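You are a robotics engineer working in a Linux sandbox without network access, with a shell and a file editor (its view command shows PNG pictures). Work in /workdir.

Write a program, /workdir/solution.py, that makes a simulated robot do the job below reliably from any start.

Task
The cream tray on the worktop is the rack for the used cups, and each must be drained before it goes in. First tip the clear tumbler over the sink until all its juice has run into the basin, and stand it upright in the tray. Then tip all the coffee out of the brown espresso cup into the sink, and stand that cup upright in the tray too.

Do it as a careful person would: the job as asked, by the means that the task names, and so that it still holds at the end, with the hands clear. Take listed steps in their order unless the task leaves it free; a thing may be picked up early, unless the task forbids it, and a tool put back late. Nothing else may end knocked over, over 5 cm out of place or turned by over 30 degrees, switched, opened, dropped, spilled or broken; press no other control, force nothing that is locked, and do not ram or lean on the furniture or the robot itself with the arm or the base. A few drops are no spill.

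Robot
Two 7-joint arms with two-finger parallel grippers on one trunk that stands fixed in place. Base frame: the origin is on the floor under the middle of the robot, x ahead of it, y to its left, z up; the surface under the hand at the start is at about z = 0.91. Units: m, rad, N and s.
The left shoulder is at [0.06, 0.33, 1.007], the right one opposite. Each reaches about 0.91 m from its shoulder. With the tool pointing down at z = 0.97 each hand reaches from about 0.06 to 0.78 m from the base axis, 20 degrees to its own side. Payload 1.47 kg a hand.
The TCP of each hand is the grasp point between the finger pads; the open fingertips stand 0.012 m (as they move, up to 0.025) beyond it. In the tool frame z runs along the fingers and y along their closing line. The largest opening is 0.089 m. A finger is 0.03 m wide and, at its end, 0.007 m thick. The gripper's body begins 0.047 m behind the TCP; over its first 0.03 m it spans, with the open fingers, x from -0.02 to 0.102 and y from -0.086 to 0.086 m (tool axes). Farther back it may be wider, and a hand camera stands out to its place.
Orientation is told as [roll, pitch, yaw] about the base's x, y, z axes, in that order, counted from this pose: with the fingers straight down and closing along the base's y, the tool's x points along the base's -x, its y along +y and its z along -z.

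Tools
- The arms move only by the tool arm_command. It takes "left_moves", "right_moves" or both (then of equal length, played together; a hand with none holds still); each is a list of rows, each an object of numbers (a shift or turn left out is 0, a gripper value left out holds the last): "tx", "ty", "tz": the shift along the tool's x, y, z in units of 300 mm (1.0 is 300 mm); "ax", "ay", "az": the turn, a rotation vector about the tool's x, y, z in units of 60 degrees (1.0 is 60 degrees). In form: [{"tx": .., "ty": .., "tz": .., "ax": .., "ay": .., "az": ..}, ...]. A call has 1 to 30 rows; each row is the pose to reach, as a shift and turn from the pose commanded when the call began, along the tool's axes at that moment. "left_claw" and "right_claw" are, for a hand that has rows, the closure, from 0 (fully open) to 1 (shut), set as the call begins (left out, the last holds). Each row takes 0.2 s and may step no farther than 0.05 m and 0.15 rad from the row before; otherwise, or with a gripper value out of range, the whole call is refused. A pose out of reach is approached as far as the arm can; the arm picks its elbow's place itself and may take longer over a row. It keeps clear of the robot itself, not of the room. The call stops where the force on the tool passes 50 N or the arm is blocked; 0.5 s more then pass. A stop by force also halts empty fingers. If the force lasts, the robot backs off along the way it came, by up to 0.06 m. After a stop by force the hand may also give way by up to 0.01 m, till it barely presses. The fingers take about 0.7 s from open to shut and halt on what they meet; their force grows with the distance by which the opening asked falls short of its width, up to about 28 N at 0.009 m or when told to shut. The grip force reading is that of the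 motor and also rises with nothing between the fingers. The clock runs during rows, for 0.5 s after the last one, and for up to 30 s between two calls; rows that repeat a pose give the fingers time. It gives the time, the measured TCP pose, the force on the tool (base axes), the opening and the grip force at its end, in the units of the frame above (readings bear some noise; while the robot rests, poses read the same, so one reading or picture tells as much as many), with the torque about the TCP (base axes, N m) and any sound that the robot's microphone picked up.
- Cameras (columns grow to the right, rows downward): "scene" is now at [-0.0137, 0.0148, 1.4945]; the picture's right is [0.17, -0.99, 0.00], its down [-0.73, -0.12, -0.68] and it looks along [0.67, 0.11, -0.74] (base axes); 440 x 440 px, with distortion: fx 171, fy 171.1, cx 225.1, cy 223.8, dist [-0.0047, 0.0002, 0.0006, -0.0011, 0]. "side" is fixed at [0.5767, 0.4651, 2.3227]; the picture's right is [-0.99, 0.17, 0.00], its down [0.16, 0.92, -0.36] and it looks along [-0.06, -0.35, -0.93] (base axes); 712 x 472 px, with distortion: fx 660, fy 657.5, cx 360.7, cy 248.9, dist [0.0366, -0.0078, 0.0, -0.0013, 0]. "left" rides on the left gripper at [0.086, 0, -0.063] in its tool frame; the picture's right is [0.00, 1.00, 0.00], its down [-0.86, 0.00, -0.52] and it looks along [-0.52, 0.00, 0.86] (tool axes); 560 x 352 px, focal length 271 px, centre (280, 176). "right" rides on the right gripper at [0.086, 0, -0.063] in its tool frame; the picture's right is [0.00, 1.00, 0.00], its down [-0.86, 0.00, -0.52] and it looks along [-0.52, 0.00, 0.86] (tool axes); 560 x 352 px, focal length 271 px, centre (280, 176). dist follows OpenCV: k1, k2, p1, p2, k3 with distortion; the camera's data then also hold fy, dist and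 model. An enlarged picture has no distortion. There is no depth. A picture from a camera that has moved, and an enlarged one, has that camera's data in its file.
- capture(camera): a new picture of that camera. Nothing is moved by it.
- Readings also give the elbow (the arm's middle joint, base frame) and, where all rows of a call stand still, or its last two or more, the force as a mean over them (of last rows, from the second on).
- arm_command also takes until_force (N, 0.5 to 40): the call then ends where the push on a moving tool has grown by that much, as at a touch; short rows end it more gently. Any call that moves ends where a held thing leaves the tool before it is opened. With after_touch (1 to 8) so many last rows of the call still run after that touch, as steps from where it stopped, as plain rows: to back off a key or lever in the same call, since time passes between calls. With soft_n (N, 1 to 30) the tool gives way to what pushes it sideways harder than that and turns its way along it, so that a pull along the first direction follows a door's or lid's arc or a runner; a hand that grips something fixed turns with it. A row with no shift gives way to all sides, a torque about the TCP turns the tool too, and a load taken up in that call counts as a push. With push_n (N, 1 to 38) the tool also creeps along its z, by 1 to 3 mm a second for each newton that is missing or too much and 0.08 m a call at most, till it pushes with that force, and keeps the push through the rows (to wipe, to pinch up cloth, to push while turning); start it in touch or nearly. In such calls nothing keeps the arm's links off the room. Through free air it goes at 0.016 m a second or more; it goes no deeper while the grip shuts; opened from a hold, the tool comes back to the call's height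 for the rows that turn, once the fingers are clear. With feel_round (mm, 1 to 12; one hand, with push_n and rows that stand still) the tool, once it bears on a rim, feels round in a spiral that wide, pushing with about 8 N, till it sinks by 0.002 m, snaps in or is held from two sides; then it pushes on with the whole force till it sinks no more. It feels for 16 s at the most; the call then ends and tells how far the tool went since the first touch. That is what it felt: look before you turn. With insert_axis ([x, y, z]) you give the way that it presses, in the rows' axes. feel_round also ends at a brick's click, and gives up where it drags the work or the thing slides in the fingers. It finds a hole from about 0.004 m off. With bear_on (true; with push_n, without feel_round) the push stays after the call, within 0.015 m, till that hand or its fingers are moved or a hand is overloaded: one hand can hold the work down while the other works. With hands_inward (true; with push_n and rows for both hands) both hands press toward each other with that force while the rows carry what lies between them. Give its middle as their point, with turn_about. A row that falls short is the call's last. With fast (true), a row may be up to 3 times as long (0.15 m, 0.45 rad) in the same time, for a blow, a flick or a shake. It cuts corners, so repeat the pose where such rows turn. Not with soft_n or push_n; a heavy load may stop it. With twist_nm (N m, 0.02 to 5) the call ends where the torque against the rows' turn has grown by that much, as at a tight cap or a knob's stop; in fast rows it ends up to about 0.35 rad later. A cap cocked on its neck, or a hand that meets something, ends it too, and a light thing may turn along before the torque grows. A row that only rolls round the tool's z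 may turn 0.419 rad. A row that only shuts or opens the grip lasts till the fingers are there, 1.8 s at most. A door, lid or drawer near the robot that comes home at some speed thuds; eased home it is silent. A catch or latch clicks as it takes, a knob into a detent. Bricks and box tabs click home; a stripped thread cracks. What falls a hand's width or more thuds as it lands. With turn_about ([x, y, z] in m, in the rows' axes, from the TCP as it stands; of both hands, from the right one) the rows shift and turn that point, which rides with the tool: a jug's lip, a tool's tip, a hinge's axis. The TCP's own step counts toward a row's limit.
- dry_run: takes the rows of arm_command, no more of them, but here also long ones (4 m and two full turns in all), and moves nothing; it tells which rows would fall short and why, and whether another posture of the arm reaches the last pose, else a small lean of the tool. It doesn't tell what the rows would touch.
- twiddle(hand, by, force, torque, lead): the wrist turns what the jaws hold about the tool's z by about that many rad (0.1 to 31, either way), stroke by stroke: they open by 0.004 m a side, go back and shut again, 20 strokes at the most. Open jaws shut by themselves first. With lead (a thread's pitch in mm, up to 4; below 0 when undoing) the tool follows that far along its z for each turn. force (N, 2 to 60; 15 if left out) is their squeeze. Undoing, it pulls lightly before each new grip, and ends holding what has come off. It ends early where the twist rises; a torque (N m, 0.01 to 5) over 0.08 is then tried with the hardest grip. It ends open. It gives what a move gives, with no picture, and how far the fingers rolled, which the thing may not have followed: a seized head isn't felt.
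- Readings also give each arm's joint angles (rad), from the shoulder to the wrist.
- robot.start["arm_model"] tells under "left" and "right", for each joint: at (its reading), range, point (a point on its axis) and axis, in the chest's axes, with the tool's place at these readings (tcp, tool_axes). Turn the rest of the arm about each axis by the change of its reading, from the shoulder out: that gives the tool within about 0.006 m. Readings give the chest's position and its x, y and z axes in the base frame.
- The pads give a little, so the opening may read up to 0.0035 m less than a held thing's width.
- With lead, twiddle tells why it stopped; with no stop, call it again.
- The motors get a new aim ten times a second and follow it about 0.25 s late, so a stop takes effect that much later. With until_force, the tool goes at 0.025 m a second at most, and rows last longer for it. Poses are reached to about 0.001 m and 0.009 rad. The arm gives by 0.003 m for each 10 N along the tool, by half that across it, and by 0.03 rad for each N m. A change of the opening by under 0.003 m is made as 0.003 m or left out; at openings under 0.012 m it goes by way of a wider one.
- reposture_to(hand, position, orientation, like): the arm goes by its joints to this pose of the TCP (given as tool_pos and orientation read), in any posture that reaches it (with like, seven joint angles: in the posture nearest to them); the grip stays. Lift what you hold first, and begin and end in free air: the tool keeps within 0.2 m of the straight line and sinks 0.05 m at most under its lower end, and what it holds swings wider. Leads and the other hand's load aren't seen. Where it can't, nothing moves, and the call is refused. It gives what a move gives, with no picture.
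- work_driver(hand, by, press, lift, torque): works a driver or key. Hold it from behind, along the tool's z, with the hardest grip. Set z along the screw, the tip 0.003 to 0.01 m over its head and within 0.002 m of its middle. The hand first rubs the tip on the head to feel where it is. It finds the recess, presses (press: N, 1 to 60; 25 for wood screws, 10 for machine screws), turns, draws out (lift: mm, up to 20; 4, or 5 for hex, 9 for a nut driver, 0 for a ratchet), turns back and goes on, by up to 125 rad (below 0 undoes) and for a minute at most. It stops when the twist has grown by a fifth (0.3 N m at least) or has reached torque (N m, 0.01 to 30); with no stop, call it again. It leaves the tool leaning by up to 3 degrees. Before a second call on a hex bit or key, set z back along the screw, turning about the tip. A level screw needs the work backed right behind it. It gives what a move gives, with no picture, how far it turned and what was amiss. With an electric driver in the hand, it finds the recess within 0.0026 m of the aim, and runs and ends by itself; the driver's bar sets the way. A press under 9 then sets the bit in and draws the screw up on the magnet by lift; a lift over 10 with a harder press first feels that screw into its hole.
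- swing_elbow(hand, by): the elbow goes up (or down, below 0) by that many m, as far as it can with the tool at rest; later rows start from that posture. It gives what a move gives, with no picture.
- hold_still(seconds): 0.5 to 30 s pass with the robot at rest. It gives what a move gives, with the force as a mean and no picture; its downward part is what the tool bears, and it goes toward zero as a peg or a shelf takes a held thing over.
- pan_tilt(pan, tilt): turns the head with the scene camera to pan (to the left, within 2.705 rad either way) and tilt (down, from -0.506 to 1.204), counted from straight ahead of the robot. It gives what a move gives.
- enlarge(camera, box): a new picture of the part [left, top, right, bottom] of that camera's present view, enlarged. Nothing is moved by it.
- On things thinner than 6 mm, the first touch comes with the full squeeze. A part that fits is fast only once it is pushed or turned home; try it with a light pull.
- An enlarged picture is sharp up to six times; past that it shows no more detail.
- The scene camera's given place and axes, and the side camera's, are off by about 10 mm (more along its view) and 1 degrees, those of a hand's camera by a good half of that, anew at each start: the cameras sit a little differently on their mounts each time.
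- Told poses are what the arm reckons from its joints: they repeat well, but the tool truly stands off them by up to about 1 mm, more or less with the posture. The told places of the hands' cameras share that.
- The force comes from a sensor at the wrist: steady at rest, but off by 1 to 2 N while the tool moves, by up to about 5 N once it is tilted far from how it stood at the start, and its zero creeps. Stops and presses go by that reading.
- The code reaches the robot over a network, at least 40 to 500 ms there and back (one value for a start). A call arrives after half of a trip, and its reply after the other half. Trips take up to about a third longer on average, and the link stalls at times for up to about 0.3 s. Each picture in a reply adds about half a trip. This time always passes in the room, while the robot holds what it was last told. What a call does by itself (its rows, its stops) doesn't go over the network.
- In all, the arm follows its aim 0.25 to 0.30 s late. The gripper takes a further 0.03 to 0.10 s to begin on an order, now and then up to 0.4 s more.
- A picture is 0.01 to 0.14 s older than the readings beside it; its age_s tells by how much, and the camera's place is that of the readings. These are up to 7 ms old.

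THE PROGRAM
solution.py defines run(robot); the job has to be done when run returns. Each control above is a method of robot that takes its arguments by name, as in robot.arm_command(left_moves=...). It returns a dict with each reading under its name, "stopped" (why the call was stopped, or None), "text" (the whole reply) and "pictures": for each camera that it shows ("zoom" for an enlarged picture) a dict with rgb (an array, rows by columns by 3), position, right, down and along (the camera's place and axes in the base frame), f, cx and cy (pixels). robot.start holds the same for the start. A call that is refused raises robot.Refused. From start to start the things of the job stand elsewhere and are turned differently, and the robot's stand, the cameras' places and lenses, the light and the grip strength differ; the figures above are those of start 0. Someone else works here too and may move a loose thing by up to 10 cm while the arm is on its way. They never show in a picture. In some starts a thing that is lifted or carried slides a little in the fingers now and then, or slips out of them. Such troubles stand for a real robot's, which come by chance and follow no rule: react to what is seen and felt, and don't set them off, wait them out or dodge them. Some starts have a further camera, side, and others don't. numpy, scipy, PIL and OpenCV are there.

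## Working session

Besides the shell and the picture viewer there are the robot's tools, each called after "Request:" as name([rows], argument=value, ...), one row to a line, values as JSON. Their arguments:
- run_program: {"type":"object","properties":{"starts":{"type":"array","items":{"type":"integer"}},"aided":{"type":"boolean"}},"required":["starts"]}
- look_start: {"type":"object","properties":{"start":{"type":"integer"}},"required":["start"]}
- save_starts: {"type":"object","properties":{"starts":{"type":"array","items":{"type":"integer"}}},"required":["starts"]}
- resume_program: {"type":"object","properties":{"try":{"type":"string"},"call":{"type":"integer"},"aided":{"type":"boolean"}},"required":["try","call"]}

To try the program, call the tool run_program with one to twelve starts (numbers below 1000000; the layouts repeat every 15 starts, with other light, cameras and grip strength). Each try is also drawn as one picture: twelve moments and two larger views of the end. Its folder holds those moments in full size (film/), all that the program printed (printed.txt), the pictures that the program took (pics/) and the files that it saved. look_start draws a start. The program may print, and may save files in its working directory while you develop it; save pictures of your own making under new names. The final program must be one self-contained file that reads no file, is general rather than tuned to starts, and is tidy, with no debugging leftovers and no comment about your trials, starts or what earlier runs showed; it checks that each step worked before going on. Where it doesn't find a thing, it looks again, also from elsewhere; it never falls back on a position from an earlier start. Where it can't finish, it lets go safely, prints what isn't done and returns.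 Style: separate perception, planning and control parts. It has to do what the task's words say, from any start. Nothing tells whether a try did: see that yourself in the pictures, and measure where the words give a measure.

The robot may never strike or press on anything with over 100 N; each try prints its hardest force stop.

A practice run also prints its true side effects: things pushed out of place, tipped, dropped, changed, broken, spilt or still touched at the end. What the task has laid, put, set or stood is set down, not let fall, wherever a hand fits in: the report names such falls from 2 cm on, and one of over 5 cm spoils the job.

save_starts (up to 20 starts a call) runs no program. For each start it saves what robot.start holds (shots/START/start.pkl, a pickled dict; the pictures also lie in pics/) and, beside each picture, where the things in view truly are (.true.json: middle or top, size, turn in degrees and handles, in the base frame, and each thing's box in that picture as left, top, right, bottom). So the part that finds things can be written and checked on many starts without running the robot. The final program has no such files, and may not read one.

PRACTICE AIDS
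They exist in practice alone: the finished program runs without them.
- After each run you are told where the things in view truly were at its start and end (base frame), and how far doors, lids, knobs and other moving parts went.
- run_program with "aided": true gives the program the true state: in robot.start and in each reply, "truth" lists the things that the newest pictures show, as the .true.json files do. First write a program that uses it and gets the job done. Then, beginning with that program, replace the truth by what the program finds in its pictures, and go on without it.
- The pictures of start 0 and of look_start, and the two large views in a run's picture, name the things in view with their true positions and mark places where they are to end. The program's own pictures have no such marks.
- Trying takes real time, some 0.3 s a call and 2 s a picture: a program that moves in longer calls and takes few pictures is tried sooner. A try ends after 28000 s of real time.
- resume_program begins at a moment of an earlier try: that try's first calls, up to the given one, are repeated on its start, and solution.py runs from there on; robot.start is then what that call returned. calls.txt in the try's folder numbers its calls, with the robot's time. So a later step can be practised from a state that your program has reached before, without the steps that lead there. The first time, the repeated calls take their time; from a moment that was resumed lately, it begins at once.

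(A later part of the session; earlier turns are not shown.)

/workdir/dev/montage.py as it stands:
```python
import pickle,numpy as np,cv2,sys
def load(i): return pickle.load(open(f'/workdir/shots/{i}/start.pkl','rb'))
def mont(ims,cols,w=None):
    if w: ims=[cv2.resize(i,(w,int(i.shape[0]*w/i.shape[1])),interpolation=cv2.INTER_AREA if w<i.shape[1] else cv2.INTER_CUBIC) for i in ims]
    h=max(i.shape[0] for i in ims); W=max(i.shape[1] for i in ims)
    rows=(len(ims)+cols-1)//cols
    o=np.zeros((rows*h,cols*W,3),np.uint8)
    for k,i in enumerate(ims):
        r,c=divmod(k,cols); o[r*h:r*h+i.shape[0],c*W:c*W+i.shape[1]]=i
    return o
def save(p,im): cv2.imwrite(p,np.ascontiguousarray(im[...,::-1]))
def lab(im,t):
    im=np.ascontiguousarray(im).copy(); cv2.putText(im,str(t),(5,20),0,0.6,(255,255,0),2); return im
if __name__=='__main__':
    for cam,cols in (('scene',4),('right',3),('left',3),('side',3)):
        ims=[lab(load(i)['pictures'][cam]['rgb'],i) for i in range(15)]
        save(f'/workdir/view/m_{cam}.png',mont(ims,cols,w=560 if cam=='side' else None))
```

Request:
run_program(starts=[100,101,102,103,104,105,106,107,108,109,110,111])

```text
start 100: the program ran to its end; ended at 228 s after 131 calls; force stops 0; side effects: none; picture: runs/021_start100/film.png
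truly, at the start (base frame, m): tumbler middle [0.359, -0.087, 0.956], turned -172.0 degrees; sink bowl middle [0.633, 0.25, 0.752], turned -90.0 degrees; bread tray middle [0.754, -0.31, 0.93], turned 177.0 degrees; espresso cup middle [0.471, -0.181, 0.939], turned 40.0 degrees; espresso cup middle [0.463, -0.461, 0.939], turned 90.0 degrees
truly, at the end (base frame, m): tumbler middle [0.814, -0.311, 0.96], turned 165.0 degrees; sink bowl middle [0.633, 0.25, 0.752], turned -90.0 degrees; bread tray middle [0.754, -0.31, 0.93], turned 177.0 degrees; espresso cup middle [0.686, -0.301, 0.943], turned 28.0 degrees; soap dispenser pump middle [0.84, -0.09, 1.068], slid to -0.0 (shut 0.0, open 0.013); espresso cup middle [0.463, -0.461, 0.939], turned 90.0 degrees; soap dispenser middle [0.84, -0.1, 0.978], turned -90.0 degrees; kettle middle [0.67, -0.613, 1.024], turned -90.0 degrees; kettle base middle [0.67, -0.582, 0.921], turned -90.0 degrees
truly, parts that move: soap dispenser pump slides from 0 (shut) to 13 (open) mm: -0 at the start, -0 to -0 on the way, -0 at the end; tap spout turns from 0 (shut) to 60 (open) degrees: 0 at the start, 0 to 0 on the way, 0 at the end; top drawer slides from 0 (shut) to 475 (open) mm: 0 at the start, 0 to 0 on the way, 0 at the end; kettle switch turns from 0 (shut) to 14 (open) degrees: 0 at the start, 0 to 0 on the way, 0 at the end; second drawer slides from 0 (shut) to 475 (open) mm: 0 at the start, 0 to 0 on the way, 0 at the end; tap lever turns from 0 (shut) to 40 (open) degrees: -0 at the start, -0 to -0 on the way, -0 at the end
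Trying again: no way was found.

start 101: the program ran to its end; ended at 186 s after 100 calls; force stops 0; side effects: none; picture: runs/021_start101/film.png
truly, at the start (base frame, m): tumbler middle [0.404, -0.202, 0.956], turned -109.0 degrees; sink bowl middle [0.633, 0.35, 0.752], turned -90.0 degrees; bread tray middle [0.737, -0.194, 0.93], turned 18.0 degrees; espresso cup middle [0.403, -0.055, 0.939], turned -3.0 degrees
truly, at the end (base frame, m): tumbler middle [0.795, -0.175, 0.96], turned -102.0 degrees; sink bowl middle [0.633, 0.35, 0.752], turned -90.0 degrees; bread tray middle [0.737, -0.194, 0.93], turned 18.0 degrees; espresso cup middle [0.691, -0.214, 0.943], turned -7.0 degrees; kettle lid middle [0.671, -0.485, 1.125], turned to -0.0 degrees (shut 0.0, open 82.0); espresso cup middle [0.42, -0.429, 0.939], turned 90.0 degrees; kettle middle [0.67, -0.513, 1.024], turned -90.0 degrees; kettle switch middle [0.574, -0.537, 0.948], turned to 0.0 degrees (shut 0.0, open 14.0); kettle base middle [0.67, -0.482, 0.921], turned -90.0 degrees; soap dispenser pump middle [0.84, 0.01, 1.068], slid to -0.0 (shut 0.0, open 0.013)
truly, parts that move: kettle switch turns from 0 (shut) to 14 (open) degrees: 0 at the start, 0 to 0 on the way, 0 at the end; soap dispenser pump slides from 0 (shut) to 13 (open) mm: -0 at the start, -0 to -0 on the way, -0 at the end; kettle lid turns from 0 (shut) to 82 (open) degrees: -0 at the start, -0 to -0 on the way, -0 at the end; top drawer slides from 0 (shut) to 475 (open) mm: 0 at the start, 0 to 0 on the way, 0 at the end; second drawer slides from 0 (shut) to 475 (open) mm: 0 at the start, 0 to 0 on the way, 0 at the end; tap lever turns from 0 (shut) to 40 (open) degrees: -0 at the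 start, -0 to -0 on the way, -0 at the end; tap spout turns from 0 (shut) to 60 (open) degrees: 0 at the start, 0 to 0 on the way, 0 at the end

start 102: the program ran to its end; ended at 194 s after 104 calls; force stops 0; side effects: none; picture: runs/021_start102/film.png
truly, at the start (base frame, m): tumbler middle [0.364, -0.096, 0.956], turned -29.0 degrees; sink bowl middle [0.634, 0.35, 0.752], turned -90.0 degrees; bread tray middle [0.768, -0.263, 0.93], turned -170.0 degrees; espresso cup middle [0.59, 0.027, 0.939], turned -58.0 degrees; espresso cup middle [0.502, -0.361, 0.939], turned 90.0 degrees
truly, at the end (base frame, m): tumbler middle [0.826, -0.252, 0.96], turned -76.0 degrees; sink bowl middle [0.634, 0.35, 0.752], turned -90.0 degrees; bread tray middle [0.768, -0.263, 0.93], turned -170.0 degrees; espresso cup middle [0.713, -0.281, 0.943], turned -53.0 degrees; kettle lid middle [0.671, -0.485, 1.125], turned to -0.0 degrees (shut 0.0, open 82.0); espresso cup middle [0.502, -0.361, 0.939], turned 90.0 degrees; kettle middle [0.67, -0.513, 1.024], turned -90.0 degrees; kettle base middle [0.67, -0.482, 0.921], turned -90.0 degrees; kettle switch middle [0.573, -0.537, 0.948], turned to 0.0 degrees (shut 0.0, open 14.0); soap dispenser pump middle [0.84, 0.01, 1.068], slid to -0.0 (shut 0.0, open 0.013); top drawer middle [0.564, -0.379, 0.787], slid to 0.0 (shut 0.0, open 0.475); soap dispenser middle [0.84, 0.0, 0.978], turned -90.0 degrees
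truly, parts that move: kettle lid turns from 0 (shut) to 82 (open) degrees: -0 at the start, -0 to -0 on the way, -0 at the end; kettle switch turns from 0 (shut) to 14 (open) degrees: 0 at the start, 0 to 0 on the way, 0 at the end; soap dispenser pump slides from 0 (shut) to 13 (open) mm: -0 at the start, -0 to -0 on the way, -0 at the end; top drawer slides from 0 (shut) to 475 (open) mm: 0 at the start, 0 to 0 on the way, 0 at the end; tap lever turns from 0 (shut) to 40 (open) degrees: -0 at the start, -0 to -0 on the way, -0 at the end; tap spout turns from 0 (shut) to 60 (open) degrees: 0 at the start, 0 to 0 on the way, 0 at the end; second drawer slides from 0 (shut) to 475 (open) mm: 0 at the start, 0 to 0 on the way, 0 at the end

start 103: the program ran to its end; ended at 226 s after 132 calls; force stops 0; side effects: none; picture: runs/021_start103/film.png
truly, at the start (base frame, m): tumbler middle [0.448, -0.253, 0.956], turned -161.0 degrees; sink bowl middle [0.683, 0.35, 0.752], turned -90.0 degrees; bread tray middle [0.74, -0.038, 0.932], turned -94.0 degrees; espresso cup middle [0.424, 0.015, 0.939], turned -162.0 degrees; espresso cup middle [0.396, -0.361, 0.939], turned 90.0 degrees
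truly, at the end (base frame, m): tumbler middle [0.74, 0.019, 0.962], turned -127.0 degrees; sink bowl middle [0.683, 0.35, 0.752], turned -90.0 degrees; bread tray middle [0.74, -0.038, 0.932], turned -94.0 degrees; espresso cup middle [0.731, -0.102, 0.944], turned -142.0 degrees; espresso cup middle [0.396, -0.361, 0.939], turned 90.0 degrees; kettle lid middle [0.721, -0.485, 1.125], turned to -0.0 degrees (shut 0.0, open 82.0); kettle middle [0.72, -0.513, 1.024], turned -90.0 degrees; kettle switch middle [0.624, -0.537, 0.948], turned to 0.0 degrees (shut 0.0, open 14.0); kettle base middle [0.72, -0.482, 0.921], turned -90.0 degrees
truly, parts that move: kettle lid turns from 0 (shut) to 82 (open) degrees: -0 at the start, -0 to -0 on the way, -0 at the end; kettle switch turns from 0 (shut) to 14 (open) degrees: 0 at the start, 0 to 0 on the way, 0 at the end; top drawer slides from 0 (shut) to 475 (open) mm: 0 at the start, 0 to 0 on the way, 0 at the end; second drawer slides from 0 (shut) to 475 (open) mm: 0 at the start, 0 to 0 on the way, 0 at the end; soap dispenser pump slides from 0 (shut) to 13 (open) mm: -0 at the start, -0 to -0 on the way, -0 at the end; tap spout turns from 0 (shut) to 60 (open) degrees: 0 at the start, 0 to 0 on the way, 0 at the end; tap lever turns from 0 (shut) to 40 (open) degrees: -0 at the start, -0 to -0 on the way, -0 at the end
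Trying again: the tumbler slid in the fingers.

start 104: the program ran to its end; ended at 161 s after 101 calls; force stops 0; side effects: none; picture: runs/021_start104/film.png
truly, at the start (base frame, m): tumbler middle [0.509, -0.159, 0.956], turned 54.0 degrees; sink bowl middle [0.634, 0.3, 0.752], turned -90.0 degrees; bread tray middle [0.767, -0.29, 0.93], turned 166.0 degrees; espresso cup middle [0.441, -0.033, 0.939], turned -140.0 degrees; espresso cup middle [0.475, -0.411, 0.939], turned 90.0 degrees
truly, at the end (base frame, m): tumbler middle [0.824, -0.305, 0.96], turned 32.0 degrees; sink bowl middle [0.634, 0.3, 0.752], turned -90.0 degrees; bread tray middle [0.767, -0.29, 0.93], turned 166.0 degrees; espresso cup middle [0.688, -0.274, 0.943], turned -161.0 degrees; espresso cup middle [0.475, -0.411, 0.939], turned 90.0 degrees; kettle lid middle [0.671, -0.535, 1.125], turned to -0.0 degrees (shut 0.0, open 82.0); soap dispenser pump middle [0.84, -0.04, 1.068], slid to -0.0 (shut 0.0, open 0.013); kettle middle [0.67, -0.563, 1.024], turned -90.0 degrees
truly, parts that move: kettle lid turns from 0 (shut) to 82 (open) degrees: -0 at the start, -0 to -0 on the way, -0 at the end; soap dispenser pump slides from 0 (shut) to 13 (open) mm: -0 at the start, -0 to -0 on the way, -0 at the end; top drawer slides from 0 (shut) to 475 (open) mm: 0 at the start, 0 to 0 on the way, 0 at the end; kettle switch turns from 0 (shut) to 14 (open) degrees: 0 at the start, 0 to 0 on the way, 0 at the end; second drawer slides from 0 (shut) to 475 (open) mm: 0 at the start, 0 to 0 on the way, 0 at the end; tap lever turns from 0 (shut) to 40 (open) degrees: -0 at the start, -0 to -0 on the way, -0 at the end; tap spout turns from 0 (shut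) to 60 (open) degrees: 0 at the start, 0 to 0 on the way, 0 at the end

start 105: the program ran to its end; ended at 153 s after 99 calls; force stops 0; side effects: none; picture: runs/021_start105/film.png
truly, at the start (base frame, m): tumbler middle [0.383, -0.214, 0.956], turned -18.0 degrees; sink bowl middle [0.583, 0.3, 0.752], turned -90.0 degrees; bread tray middle [0.692, -0.204, 0.93], turned 0.0 degrees; espresso cup middle [0.398, -0.002, 0.939], turned 170.0 degrees; espresso cup middle [0.339, -0.411, 0.939], turned 90.0 degrees; tap spout middle [0.739, 0.3, 1.182], turned to 0.0 degrees (shut 0.0, open 60.0); kettle lid middle [0.621, -0.535, 1.125], turned to -0.0 degrees (shut 0.0, open 82.0)
truly, at the end (base frame, m): tumbler middle [0.749, -0.205, 0.96], turned -16.0 degrees; sink bowl middle [0.583, 0.3, 0.752], turned -90.0 degrees; bread tray middle [0.692, -0.204, 0.93], turned 0.0 degrees; espresso cup middle [0.623, -0.202, 0.943], turned 159.0 degrees; kettle lid middle [0.621, -0.535, 1.125], turned to -0.0 degrees (shut 0.0, open 82.0); soap dispenser pump middle [0.79, -0.04, 1.068], slid to -0.0 (shut 0.0, open 0.013); espresso cup middle [0.339, -0.411, 0.939], turned 90.0 degrees; soap dispenser middle [0.79, -0.05, 0.978], turned -90.0 degrees; kettle middle [0.62, -0.563, 1.024], turned -90.0 degrees; kettle base middle [0.62, -0.532, 0.921], turned -90.0 degrees
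truly, parts that move: tap spout turns from 0 (shut) to 60 (open) degrees: 0 at the start, 0 to 0 on the way, 0 at the end; kettle lid turns from 0 (shut) to 82 (open) degrees: -0 at the start, -0 to -0 on the way, -0 at the end; soap dispenser pump slides from 0 (shut) to 13 (open) mm: -0 at the start, -0 to -0 on the way, -0 at the end; top drawer slides from 0 (shut) to 475 (open) mm: 0 at the start, 0 to 0 on the way, 0 at the end; kettle switch turns from 0 (shut) to 14 (open) degrees: 0 at the start, 0 to 0 on the way, 0 at the end; second drawer slides from 0 (shut) to 475 (open) mm: 0 at the start, 0 to 0 on the way, 0 at the end; tap lever turns from 0 (shut) to 40 (open) degrees: -0 at the start, -0 to -0 on the way, -0 at the end

start 106: the program ran to its end; ended at 179 s after 106 calls; force stops 0; side effects: none; picture: runs/021_start106/film.png
truly, at the start (base frame, m): tumbler middle [0.48, -0.219, 0.956], turned 174.0 degrees; sink bowl middle [0.684, 0.35, 0.752], turned -90.0 degrees; bread tray middle [0.654, -0.208, 0.93], turned 86.0 degrees; espresso cup middle [0.457, 0.022, 0.939], turned -76.0 degrees; espresso cup middle [0.47, -0.438, 0.939], turned 90.0 degrees
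truly, at the end (base frame, m): tumbler middle [0.661, -0.144, 0.96], turned -170.0 degrees; sink bowl middle [0.684, 0.35, 0.752], turned -90.0 degrees; bread tray middle [0.654, -0.208, 0.93], turned 86.0 degrees; espresso cup middle [0.666, -0.26, 0.943], turned -118.0 degrees; espresso cup middle [0.47, -0.438, 0.939], turned 90.0 degrees; kettle lid middle [0.721, -0.485, 1.125], turned to -0.0 degrees (shut 0.0, open 82.0); kettle middle [0.72, -0.513, 1.024], turned -90.0 degrees; kettle switch middle [0.623, -0.537, 0.948], turned to 0.0 degrees (shut 0.0, open 14.0); kettle base middle [0.72, -0.482, 0.921], turned -90.0 degrees
truly, parts that move: kettle switch turns from 0 (shut) to 14 (open) degrees: 0 at the start, 0 to 0 on the way, 0 at the end; kettle lid turns from 0 (shut) to 82 (open) degrees: -0 at the start, -0 to -0 on the way, -0 at the end; top drawer slides from 0 (shut) to 475 (open) mm: 0 at the start, 0 to 0 on the way, 0 at the end; second drawer slides from 0 (shut) to 475 (open) mm: 0 at the start, 0 to 0 on the way, 0 at the end; soap dispenser pump slides from 0 (shut) to 13 (open) mm: -0 at the start, -0 to -0 on the way, -0 at the end; tap lever turns from 0 (shut) to 40 (open) degrees: -0 at the start, -0 to -0 on the way, -0 at the end; tap spout turns from 0 (shut) to 60 (open) degrees: 0 at the start, 0 to 0 on the way, 0 at the end

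start 107: the program ran to its end; ended at 196 s after 115 calls; force stops 0; side effects: none; picture: runs/021_start107/film.png
truly, at the start (base frame, m): tumbler middle [0.403, -0.235, 0.956], turned 114.0 degrees; sink bowl middle [0.633, 0.3, 0.752], turned -90.0 degrees; bread tray middle [0.625, -0.103, 0.932], turned -108.0 degrees; espresso cup middle [0.378, -0.063, 0.939], turned -131.0 degrees; espresso cup middle [0.357, -0.411, 0.939], turned 90.0 degrees
truly, at the end (base frame, m): tumbler middle [0.641, -0.043, 0.962], turned 89.0 degrees; sink bowl middle [0.633, 0.3, 0.752], turned -90.0 degrees; bread tray middle [0.625, -0.103, 0.932], turned -108.0 degrees; espresso cup middle [0.598, -0.165, 0.944], turned -134.0 degrees; espresso cup middle [0.357, -0.411, 0.939], turned 90.0 degrees; soap dispenser pump middle [0.84, -0.04, 1.068], slid to -0.0 (shut 0.0, open 0.013); kettle middle [0.67, -0.563, 1.024], turned -90.0 degrees
truly, parts that move: kettle lid turns from 0 (shut) to 82 (open) degrees: -0 at the start, -0 to -0 on the way, -0 at the end; soap dispenser pump slides from 0 (shut) to 13 (open) mm: -0 at the start, -0 to -0 on the way, -0 at the end; top drawer slides from 0 (shut) to 475 (open) mm: 0 at the start, 0 to 0 on the way, 0 at the end; kettle switch turns from 0 (shut) to 14 (open) degrees: 0 at the start, 0 to 0 on the way, 0 at the end; second drawer slides from 0 (shut) to 475 (open) mm: 0 at the start, 0 to 0 on the way, 0 at the end; tap spout turns from 0 (shut) to 60 (open) degrees: 0 at the start, 0 to 0 on the way, 0 at the end; tap lever turns from 0 (shut) to 40 (open) degrees: -0 at the start, -0 to -0 on the way, -0 at the end

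start 108: the program ran to its end; ended at 222 s after 116 calls; force stops 0; side effects: none; picture: runs/021_start108/film.png
truly, at the start (base frame, m): tumbler middle [0.381, -0.2, 0.956], turned -102.0 degrees; sink bowl middle [0.633, 0.35, 0.752], turned -90.0 degrees; bread tray middle [0.624, -0.104, 0.93], turned 37.0 degrees; espresso cup middle [0.386, -0.024, 0.939], turned -111.0 degrees; espresso cup middle [0.345, -0.361, 0.939], turned 90.0 degrees
truly, at the end (base frame, m): tumbler middle [0.673, -0.066, 0.96], turned -82.0 degrees; sink bowl middle [0.633, 0.35, 0.752], turned -90.0 degrees; bread tray middle [0.624, -0.104, 0.93], turned 37.0 degrees; espresso cup middle [0.562, -0.158, 0.943], turned -116.0 degrees; kettle lid middle [0.671, -0.485, 1.125], turned to -0.0 degrees (shut 0.0, open 82.0); espresso cup middle [0.345, -0.361, 0.939], turned 90.0 degrees; kettle middle [0.67, -0.513, 1.024], turned -90.0 degrees; kettle switch middle [0.574, -0.537, 0.948], turned to 0.0 degrees (shut 0.0, open 14.0); kettle base middle [0.67, -0.482, 0.921], turned -90.0 degrees; soap dispenser pump middle [0.84, 0.01, 1.068], slid to -0.0 (shut 0.0, open 0.013)
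truly, parts that move: kettle lid turns from 0 (shut) to 82 (open) degrees: -0 at the start, -0 to -0 on the way, -0 at the end; kettle switch turns from 0 (shut) to 14 (open) degrees: 0 at the start, 0 to 0 on the way, 0 at the end; soap dispenser pump slides from 0 (shut) to 13 (open) mm: -0 at the start, -0 to -0 on the way, -0 at the end; top drawer slides from 0 (shut) to 475 (open) mm: 0 at the start, 0 to 0 on the way, 0 at the end; second drawer slides from 0 (shut) to 475 (open) mm: 0 at the start, 0 to 0 on the way, 0 at the end; tap lever turns from 0 (shut) to 40 (open) degrees: -0 at the start, -0 to -0 on the way, -0 at the end; tap spout turns from 0 (shut) to 60 (open) degrees: 0 at the start, 0 to 0 on the way, 0 at the end

start 109: the program ran to its end; ended at 201 s after 123 calls; force stops 0; side effects: none; picture: runs/021_start109/film.png
truly, at the start (base frame, m): tumbler middle [0.373, -0.104, 0.956], turned -142.0 degrees; sink bowl middle [0.584, 0.3, 0.752], turned -90.0 degrees; bread tray middle [0.579, -0.258, 0.93], turned 82.0 degrees; espresso cup middle [0.496, -0.009, 0.939], turned -61.0 degrees; tap spout middle [0.739, 0.3, 1.182], turned to 0.0 degrees (shut 0.0, open 60.0); espresso cup middle [0.37, -0.442, 0.939], turned 90.0 degrees
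truly, at the end (base frame, m): tumbler middle [0.589, -0.198, 0.96], turned -139.0 degrees; sink bowl middle [0.584, 0.3, 0.752], turned -90.0 degrees; bread tray middle [0.579, -0.258, 0.93], turned 82.0 degrees; espresso cup middle [0.56, -0.318, 0.943], turned -26.0 degrees; kettle lid middle [0.621, -0.535, 1.125], turned to -0.0 degrees (shut 0.0, open 82.0); soap dispenser pump middle [0.79, -0.04, 1.068], slid to -0.0 (shut 0.0, open 0.013); espresso cup middle [0.37, -0.442, 0.939], turned 90.0 degrees; soap dispenser middle [0.79, -0.05, 0.978], turned -90.0 degrees; kettle middle [0.62, -0.563, 1.024], turned -90.0 degrees; kettle base middle [0.62, -0.532, 0.921], turned -90.0 degrees
truly, parts that move: tap spout turns from 0 (shut) to 60 (open) degrees: 0 at the start, 0 to 0 on the way, 0 at the end; kettle lid turns from 0 (shut) to 82 (open) degrees: -0 at the start, -0 to -0 on the way, -0 at the end; soap dispenser pump slides from 0 (shut) to 13 (open) mm: -0 at the start, -0 to -0 on the way, -0 at the end; top drawer slides from 0 (shut) to 475 (open) mm: 0 at the start, 0 to 0 on the way, 0 at the end; tap lever turns from 0 (shut) to 40 (open) degrees: -0 at the start, -0 to -0 on the way, -0 at the end; kettle switch turns from 0 (shut) to 14 (open) degrees: 0 at the start, 0 to 0 on the way, 0 at the end; second drawer slides from 0 (shut) to 475 (open) mm: 0 at the start, 0 to 0 on the way, 0 at the end
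Trying again: the tumbler slid in the fingers.

start 110: the program ran to its end; ended at 196 s after 109 calls; force stops 0; side effects: none; picture: runs/021_start110/film.png
truly, at the start (base frame, m): tumbler middle [0.511, -0.482, 0.956], turned 92.0 degrees; sink bowl middle [0.633, 0.3, 0.752], turned -90.0 degrees; bread tray middle [0.754, -0.251, 0.93], turned -9.0 degrees; espresso cup middle [0.534, -0.013, 0.939], turned 66.0 degrees; espresso cup middle [0.42, -0.454, 0.939], turned 90.0 degrees
truly, at the end (base frame, m): tumbler middle [0.815, -0.259, 0.96], turned 97.0 degrees; sink bowl middle [0.633, 0.3, 0.752], turned -90.0 degrees; bread tray middle [0.754, -0.251, 0.93], turned -9.0 degrees; espresso cup middle [0.703, -0.24, 0.943], turned 15.0 degrees; kettle lid middle [0.671, -0.535, 1.125], turned to -0.0 degrees (shut 0.0, open 82.0); espresso cup middle [0.42, -0.454, 0.939], turned 90.0 degrees; soap dispenser pump middle [0.84, -0.04, 1.068], slid to -0.0 (shut 0.0, open 0.013); kettle middle [0.67, -0.563, 1.024], turned -90.0 degrees
truly, parts that move: kettle lid turns from 0 (shut) to 82 (open) degrees: -0 at the start, -0 to -0 on the way, -0 at the end; soap dispenser pump slides from 0 (shut) to 13 (open) mm: -0 at the start, -0 to -0 on the way, -0 at the end; kettle switch turns from 0 (shut) to 14 (open) degrees: 0 at the start, 0 to 0 on the way, 0 at the end; top drawer slides from 0 (shut) to 475 (open) mm: 0 at the start, 0 to 0 on the way, 0 at the end; second drawer slides from 0 (shut) to 475 (open) mm: 0 at the start, 0 to 0 on the way, 0 at the end; tap lever turns from 0 (shut) to 40 (open) degrees: -0 at the start, -0 to -0 on the way, -0 at the end; tap spout turns from 0 (shut) to 60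 (open) degrees: 0 at the start, 0 to 0 on the way, 0 at the end

start 111: the program ran to its end; ended at 188 s after 101 calls; force stops 0; side effects: none; picture: runs/021_start111/film.png
truly, at the start (base frame, m): tumbler middle [0.422, -0.334, 0.956], turned -28.0 degrees; sink bowl middle [0.634, 0.3, 0.752], turned -90.0 degrees; bread tray middle [0.667, -0.225, 0.93], turned -13.0 degrees; espresso cup middle [0.467, -0.029, 0.939], turned -72.0 degrees; espresso cup middle [0.42, -0.464, 0.939], turned 90.0 degrees
truly, at the end (base frame, m): tumbler middle [0.719, -0.24, 0.96], turned -19.0 degrees; sink bowl middle [0.634, 0.3, 0.752], turned -90.0 degrees; bread tray middle [0.667, -0.225, 0.93], turned -13.0 degrees; espresso cup middle [0.603, -0.222, 0.943], turned -125.0 degrees; kettle lid middle [0.671, -0.535, 1.125], turned to -0.0 degrees (shut 0.0, open 82.0); espresso cup middle [0.42, -0.464, 0.939], turned 90.0 degrees; soap dispenser pump middle [0.84, -0.04, 1.068], slid to -0.0 (shut 0.0, open 0.013); kettle middle [0.67, -0.563, 1.024], turned -90.0 degrees
truly, parts that move: kettle lid turns from 0 (shut) to 82 (open) degrees: -0 at the start, -0 to -0 on the way, -0 at the end; soap dispenser pump slides from 0 (shut) to 13 (open) mm: -0 at the start, -0 to -0 on the way, -0 at the end; top drawer slides from 0 (shut) to 475 (open) mm: 0 at the start, 0 to 0 on the way, 0 at the end; kettle switch turns from 0 (shut) to 14 (open) degrees: 0 at the start, 0 to 0 on the way, 0 at the end; second drawer slides from 0 (shut) to 475 (open) mm: 0 at the start, 0 to 0 on the way, 0 at the end; tap lever turns from 0 (shut) to 40 (open) degrees: -0 at the start, -0 to -0 on the way, -0 at the end; tap spout turns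 from 0 (shut) to 60 (open) degrees: 0 at the start, 0 to 0 on the way, 0 at the end
```

```bash
cd /workdir; cp solution.py dev/solution_021.py; ls runs/021_start100 runs/021_start100/pics | head -120 | tr '\n' ' '; cut -c1-170 runs/021_start100/calls.txt | head -140; cat dev/pics.py
```

```text
runs/021_start100: calls.txt film film.png pics printed.txt solution.py  runs/021_start100/pics: 000_left.json 000_left.png 000_right.json 000_right.png 000_scene.json 000_scene.png 000_side.json 000_side.png 002_left.json 002_left.png 008_right.json 008_right.png 010_right.json 010_right.png 014_right.json 014_right.png 018_right.json 018_right.png 021_right.json 021_right.png 025_right.json 025_right.png 028_right.json 028_right.png 030_right.json 030_right.png 033_right.json 033_right.png 040_right.json 040_right.png 043_right.json 043_right.png 046_right.json 046_right.png 048_right.json 048_right.png 051_right.json 051_right.png 053_right.json 053_right.png 056_right.json 056_right.png 059_right.json 059_right.png 062_right.json 062_right.png 068_right.json 068_right.png 070_right.json 070_right.png 073_right.json 073_right.png 076_right.json 076_right.png 080_right.json 080_right.png 083_right.json 083_right.png 087_right.json 087_right.png 089_right.json 089_right.png 092_right.json 092_right.png 096_right.json 096_right.png 100_right.json 100_right.png 103_right.json 103_right.png 106_right.json 106_right.png 108_right.json 108_right.png 112_right.json 112_right.png 115_right.json 115_right.png 119_right.json 119_right.png 122_right.json 122_right.png 124_right.json 124_right.png 131_right.json 131_right.png 134_right.json 134_right.png 136_right.json 136_right.png 139_right.json 139_right.png 141_right.json 141_right.png 143_right.json 143_right.png 145_right.json 145_right.png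 148_right.json 148_right.png 151_right.json 151_right.png 154_right.json 154_right.png 157_right.json 157_right.png 159_right.json 159_right.png 1 3.6 s arm_command
2 3.9 s capture
3 6.1 s arm_command
4 10.4 s reposture_to
5 11.4 s arm_command
6 11.7 s capture
7 15.0 s arm_command
8 15.3 s capture
9 16.2 s dry_run
10 18.9 s arm_command
11 19.2 s capture
12 19.7 s dry_run
13 24.2 s arm_command
14 24.5 s capture
15 26.5 s arm_command
16 28.2 s arm_command
17 28.5 s capture
18 29.7 s dry_run
19 32.2 s arm_command
20 32.5 s capture
21 35.7 s arm_command
22 36.0 s capture
23 39.2 s arm_command
24 39.5 s capture
25 42.6 s arm_command
26 43.0 s capture
27 50.6 s arm_command
28 52.5 s arm_command
29 54.6 s arm_command
30 60.3 s arm_command
31 60.6 s capture
32 61.7 s dry_run
33 64.4 s arm_command
34 64.8 s capture
35 68.1 s arm_command
36 68.4 s capture
37 71.4 s arm_command
38 71.7 s capture
39 74.7 s arm_command
40 75.0 s capture
41 78.1 s arm_command
42 78.4 s capture
43 81.5 s arm_command
44 81.8 s capture
45 86.7 s arm_command
46 87.0 s capture
47 89.5 s arm_command
48 91.5 s arm_command
49 91.9 s capture
50 96.1 s arm_command
51 97.5 s reposture_to
52 98.6 s arm_command
53 98.9 s capture
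54 101.6 s arm_command
55 101.9 s capture
56 104.2 s arm_command
57 104.5 s capture
58 105.3 s dry_run
59 108.0 s arm_command
60 108.3 s capture
61 109.0 s dry_run
62 113.4 s arm_command
63 113.8 s capture
64 116.3 s arm_command
65 118.0 s arm_command
66 118.3 s capture
67 119.5 s dry_run
68 122.0 s arm_command
69 122.3 s capture
70 125.1 s arm_command
71 125.4 s capture
72 128.3 s arm_command
73 128.6 s capture
74 129.9 s dry_run
75 131.7 s arm_command
76 134.2 s arm_command
77 134.6 s capture
78 137.1 s arm_command
79 139.2 s arm_command
80 139.4 s capture
81 143.1 s arm_command
82 144.1 s arm_command
83 144.4 s capture
84 147.0 s arm_command
85 147.3 s capture
86 149.5 s arm_command
87 149.8 s capture
88 150.4 s dry_run
89 153.3 s arm_command
90 153.6 s capture
91 154.5 s dry_run
92 158.7 s arm_command
93 159.1 s capture
94 161.5 s arm_command
95 163.1 s arm_command
96 163.4 s capture
97 164.4 s dry_run
98 166.5 s arm_command
99 166.8 s capture
100 169.5 s arm_command
101 169.9 s capture
102 177.5 s arm_command
103 179.6 s arm_command
104 181.6 s arm_command
105 187.5 s arm_command
106 187.8 s capture
107 189.1 s dry_run
108 191.6 s arm_command
109 191.9 s capture
110 194.8 s arm_command
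111 195.1 s capture
112 197.8 s arm_command
113 198.1 s capture
114 200.9 s arm_command
115 201.2 s capture
116 204.0 s arm_command
117 204.3 s capture
118 207.0 s arm_command
119 207.3 s capture
120 211.5 s arm_command
121 211.8 s capture
122 214.2 s arm_command
123 216.2 s arm_command
124 216.5 s capture
125 220.3 s arm_command
126 221.4 s arm_command
127 221.7 s capture
128 224.4 s arm_command
129 224.7 s capture
130 227.0 s arm_command
131 227.3 s capture
from montage import *
import glob,sys,cv2
fs=sorted(glob.glob(f'/workdir/runs/{sys.argv[1]}/pics/*_{sys.argv[2]}.png'))
fs=eval('fs'+sys.argv[3])
save('/workdir/view/sheet.png',mont([lab(cv2.imread(f)[...,::-1].copy(),f.split('/')[-1]) for f in fs],3))
```

View /workdir/runs/021_start100/film.png

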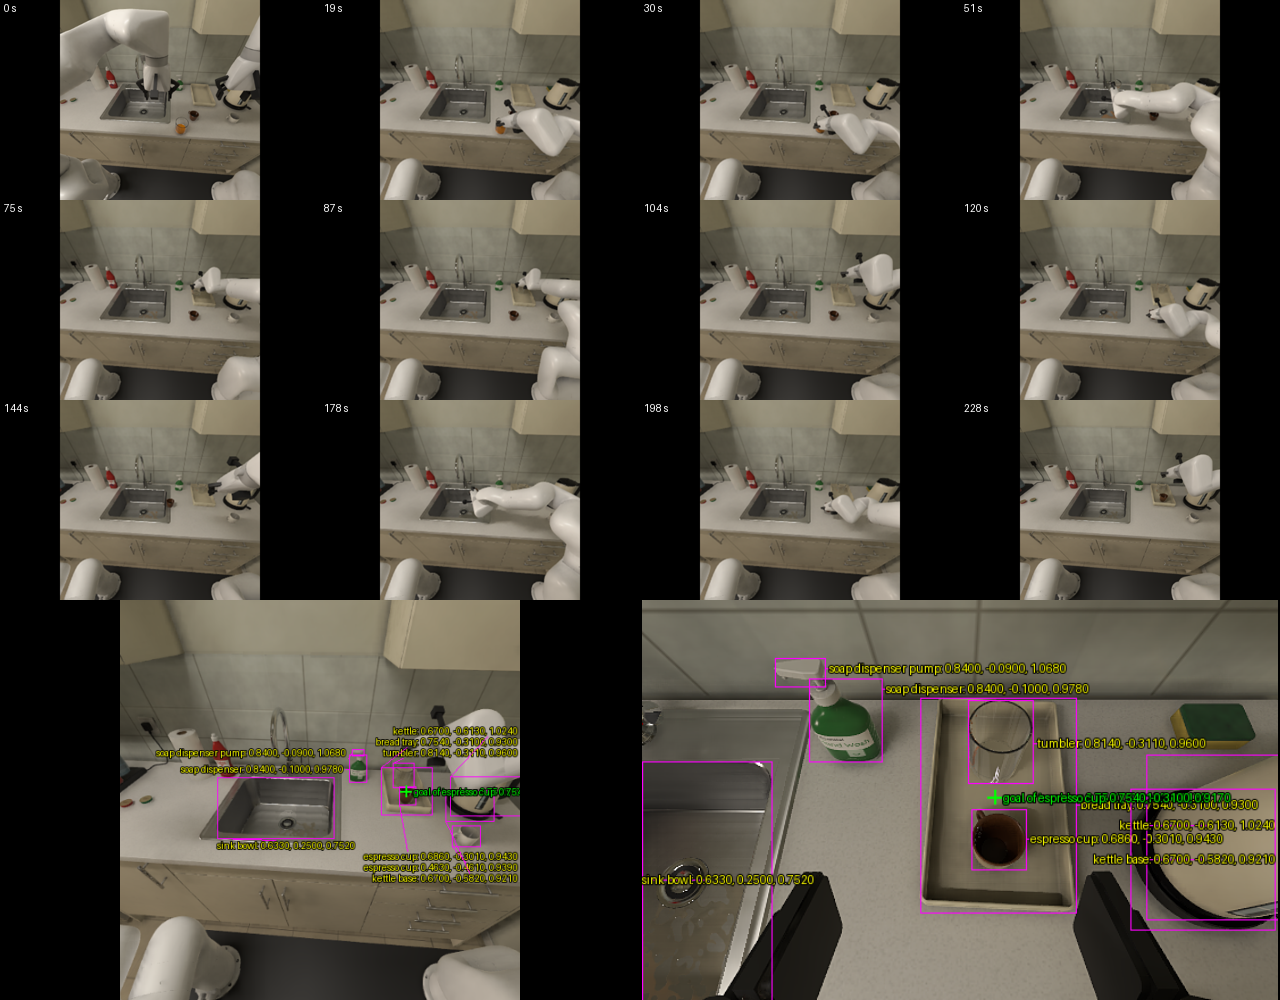

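```bash
cd /workdir/dev; python pics.py 021_start100 right "[19:31]"; cat ../runs/021_start100/pics/087_right.json | head -c 900; cat t12.py | head -40
```

```text
{"position": [0.5313, -0.1056, 1.0612], "right": [0.1959, -0.9807, 0.0028], "down": [-0.9759, -0.1953, -0.098], "along": [0.0968, 0.0165, -0.9952], "f": 271.0, "cx": 280.0, "cy": 176.0, "age_s": 0.052}from t10 import *
for d in sorted((p.split('/')[-2] for pat in sys.argv[1:] for p in glob.glob(f'/workdir/runs/{pat}/log.pkl'))):
    L=getlog(d);T=[e['truth']['bread tray'] for e in L if 'bread tray' in e['truth']][0];tr=Rectangle(np.array(T['centre'][:2]),deg(T['yaw']),TRAY_HALF)
    sc=Scene(basin=scene_of(truth(int(d.split('start')[1])%15)).basin);o=[];E=[];W=[]
    for i,e in enumerate(L):
        if e['cam']!='right': continue
        v,h=view_of(e);c=sc.changes;had=sc.tray is not None
        update_tray(v,sc)
        if had and (sc.tray_in_doubt or c!=sc.changes): o.append((i,'D' if sc.tray_in_doubt else 'C'))
        if sc.tray is not None: E.append(np.abs(tr.margin(sc.tray.corners())).max())
        if h: sc.vessels.pop(h.vessel,None)
        for ve,n in ((TUMBLER,'tumbler'),(CUP,'cup'),(WHITE_CUP,'white')):
            if h and h.vessel is ve: continue
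            if update_vessel(v,sc,ve):
                t=e['truth'].get(n) or ([x['truth'][n] for x in L[:i+1] if n in x['truth']] or [None])[-1]
                er=9 if t is None else np.linalg.norm(np.array(t['centre'][:2])-sc.vessels[ve].foot[:2])
                if er>0.016: W.append((i,n,round(er,3)))
    print(d[4:],o,'%.0f'%(max(E)*1e3),W,flush=True)
```

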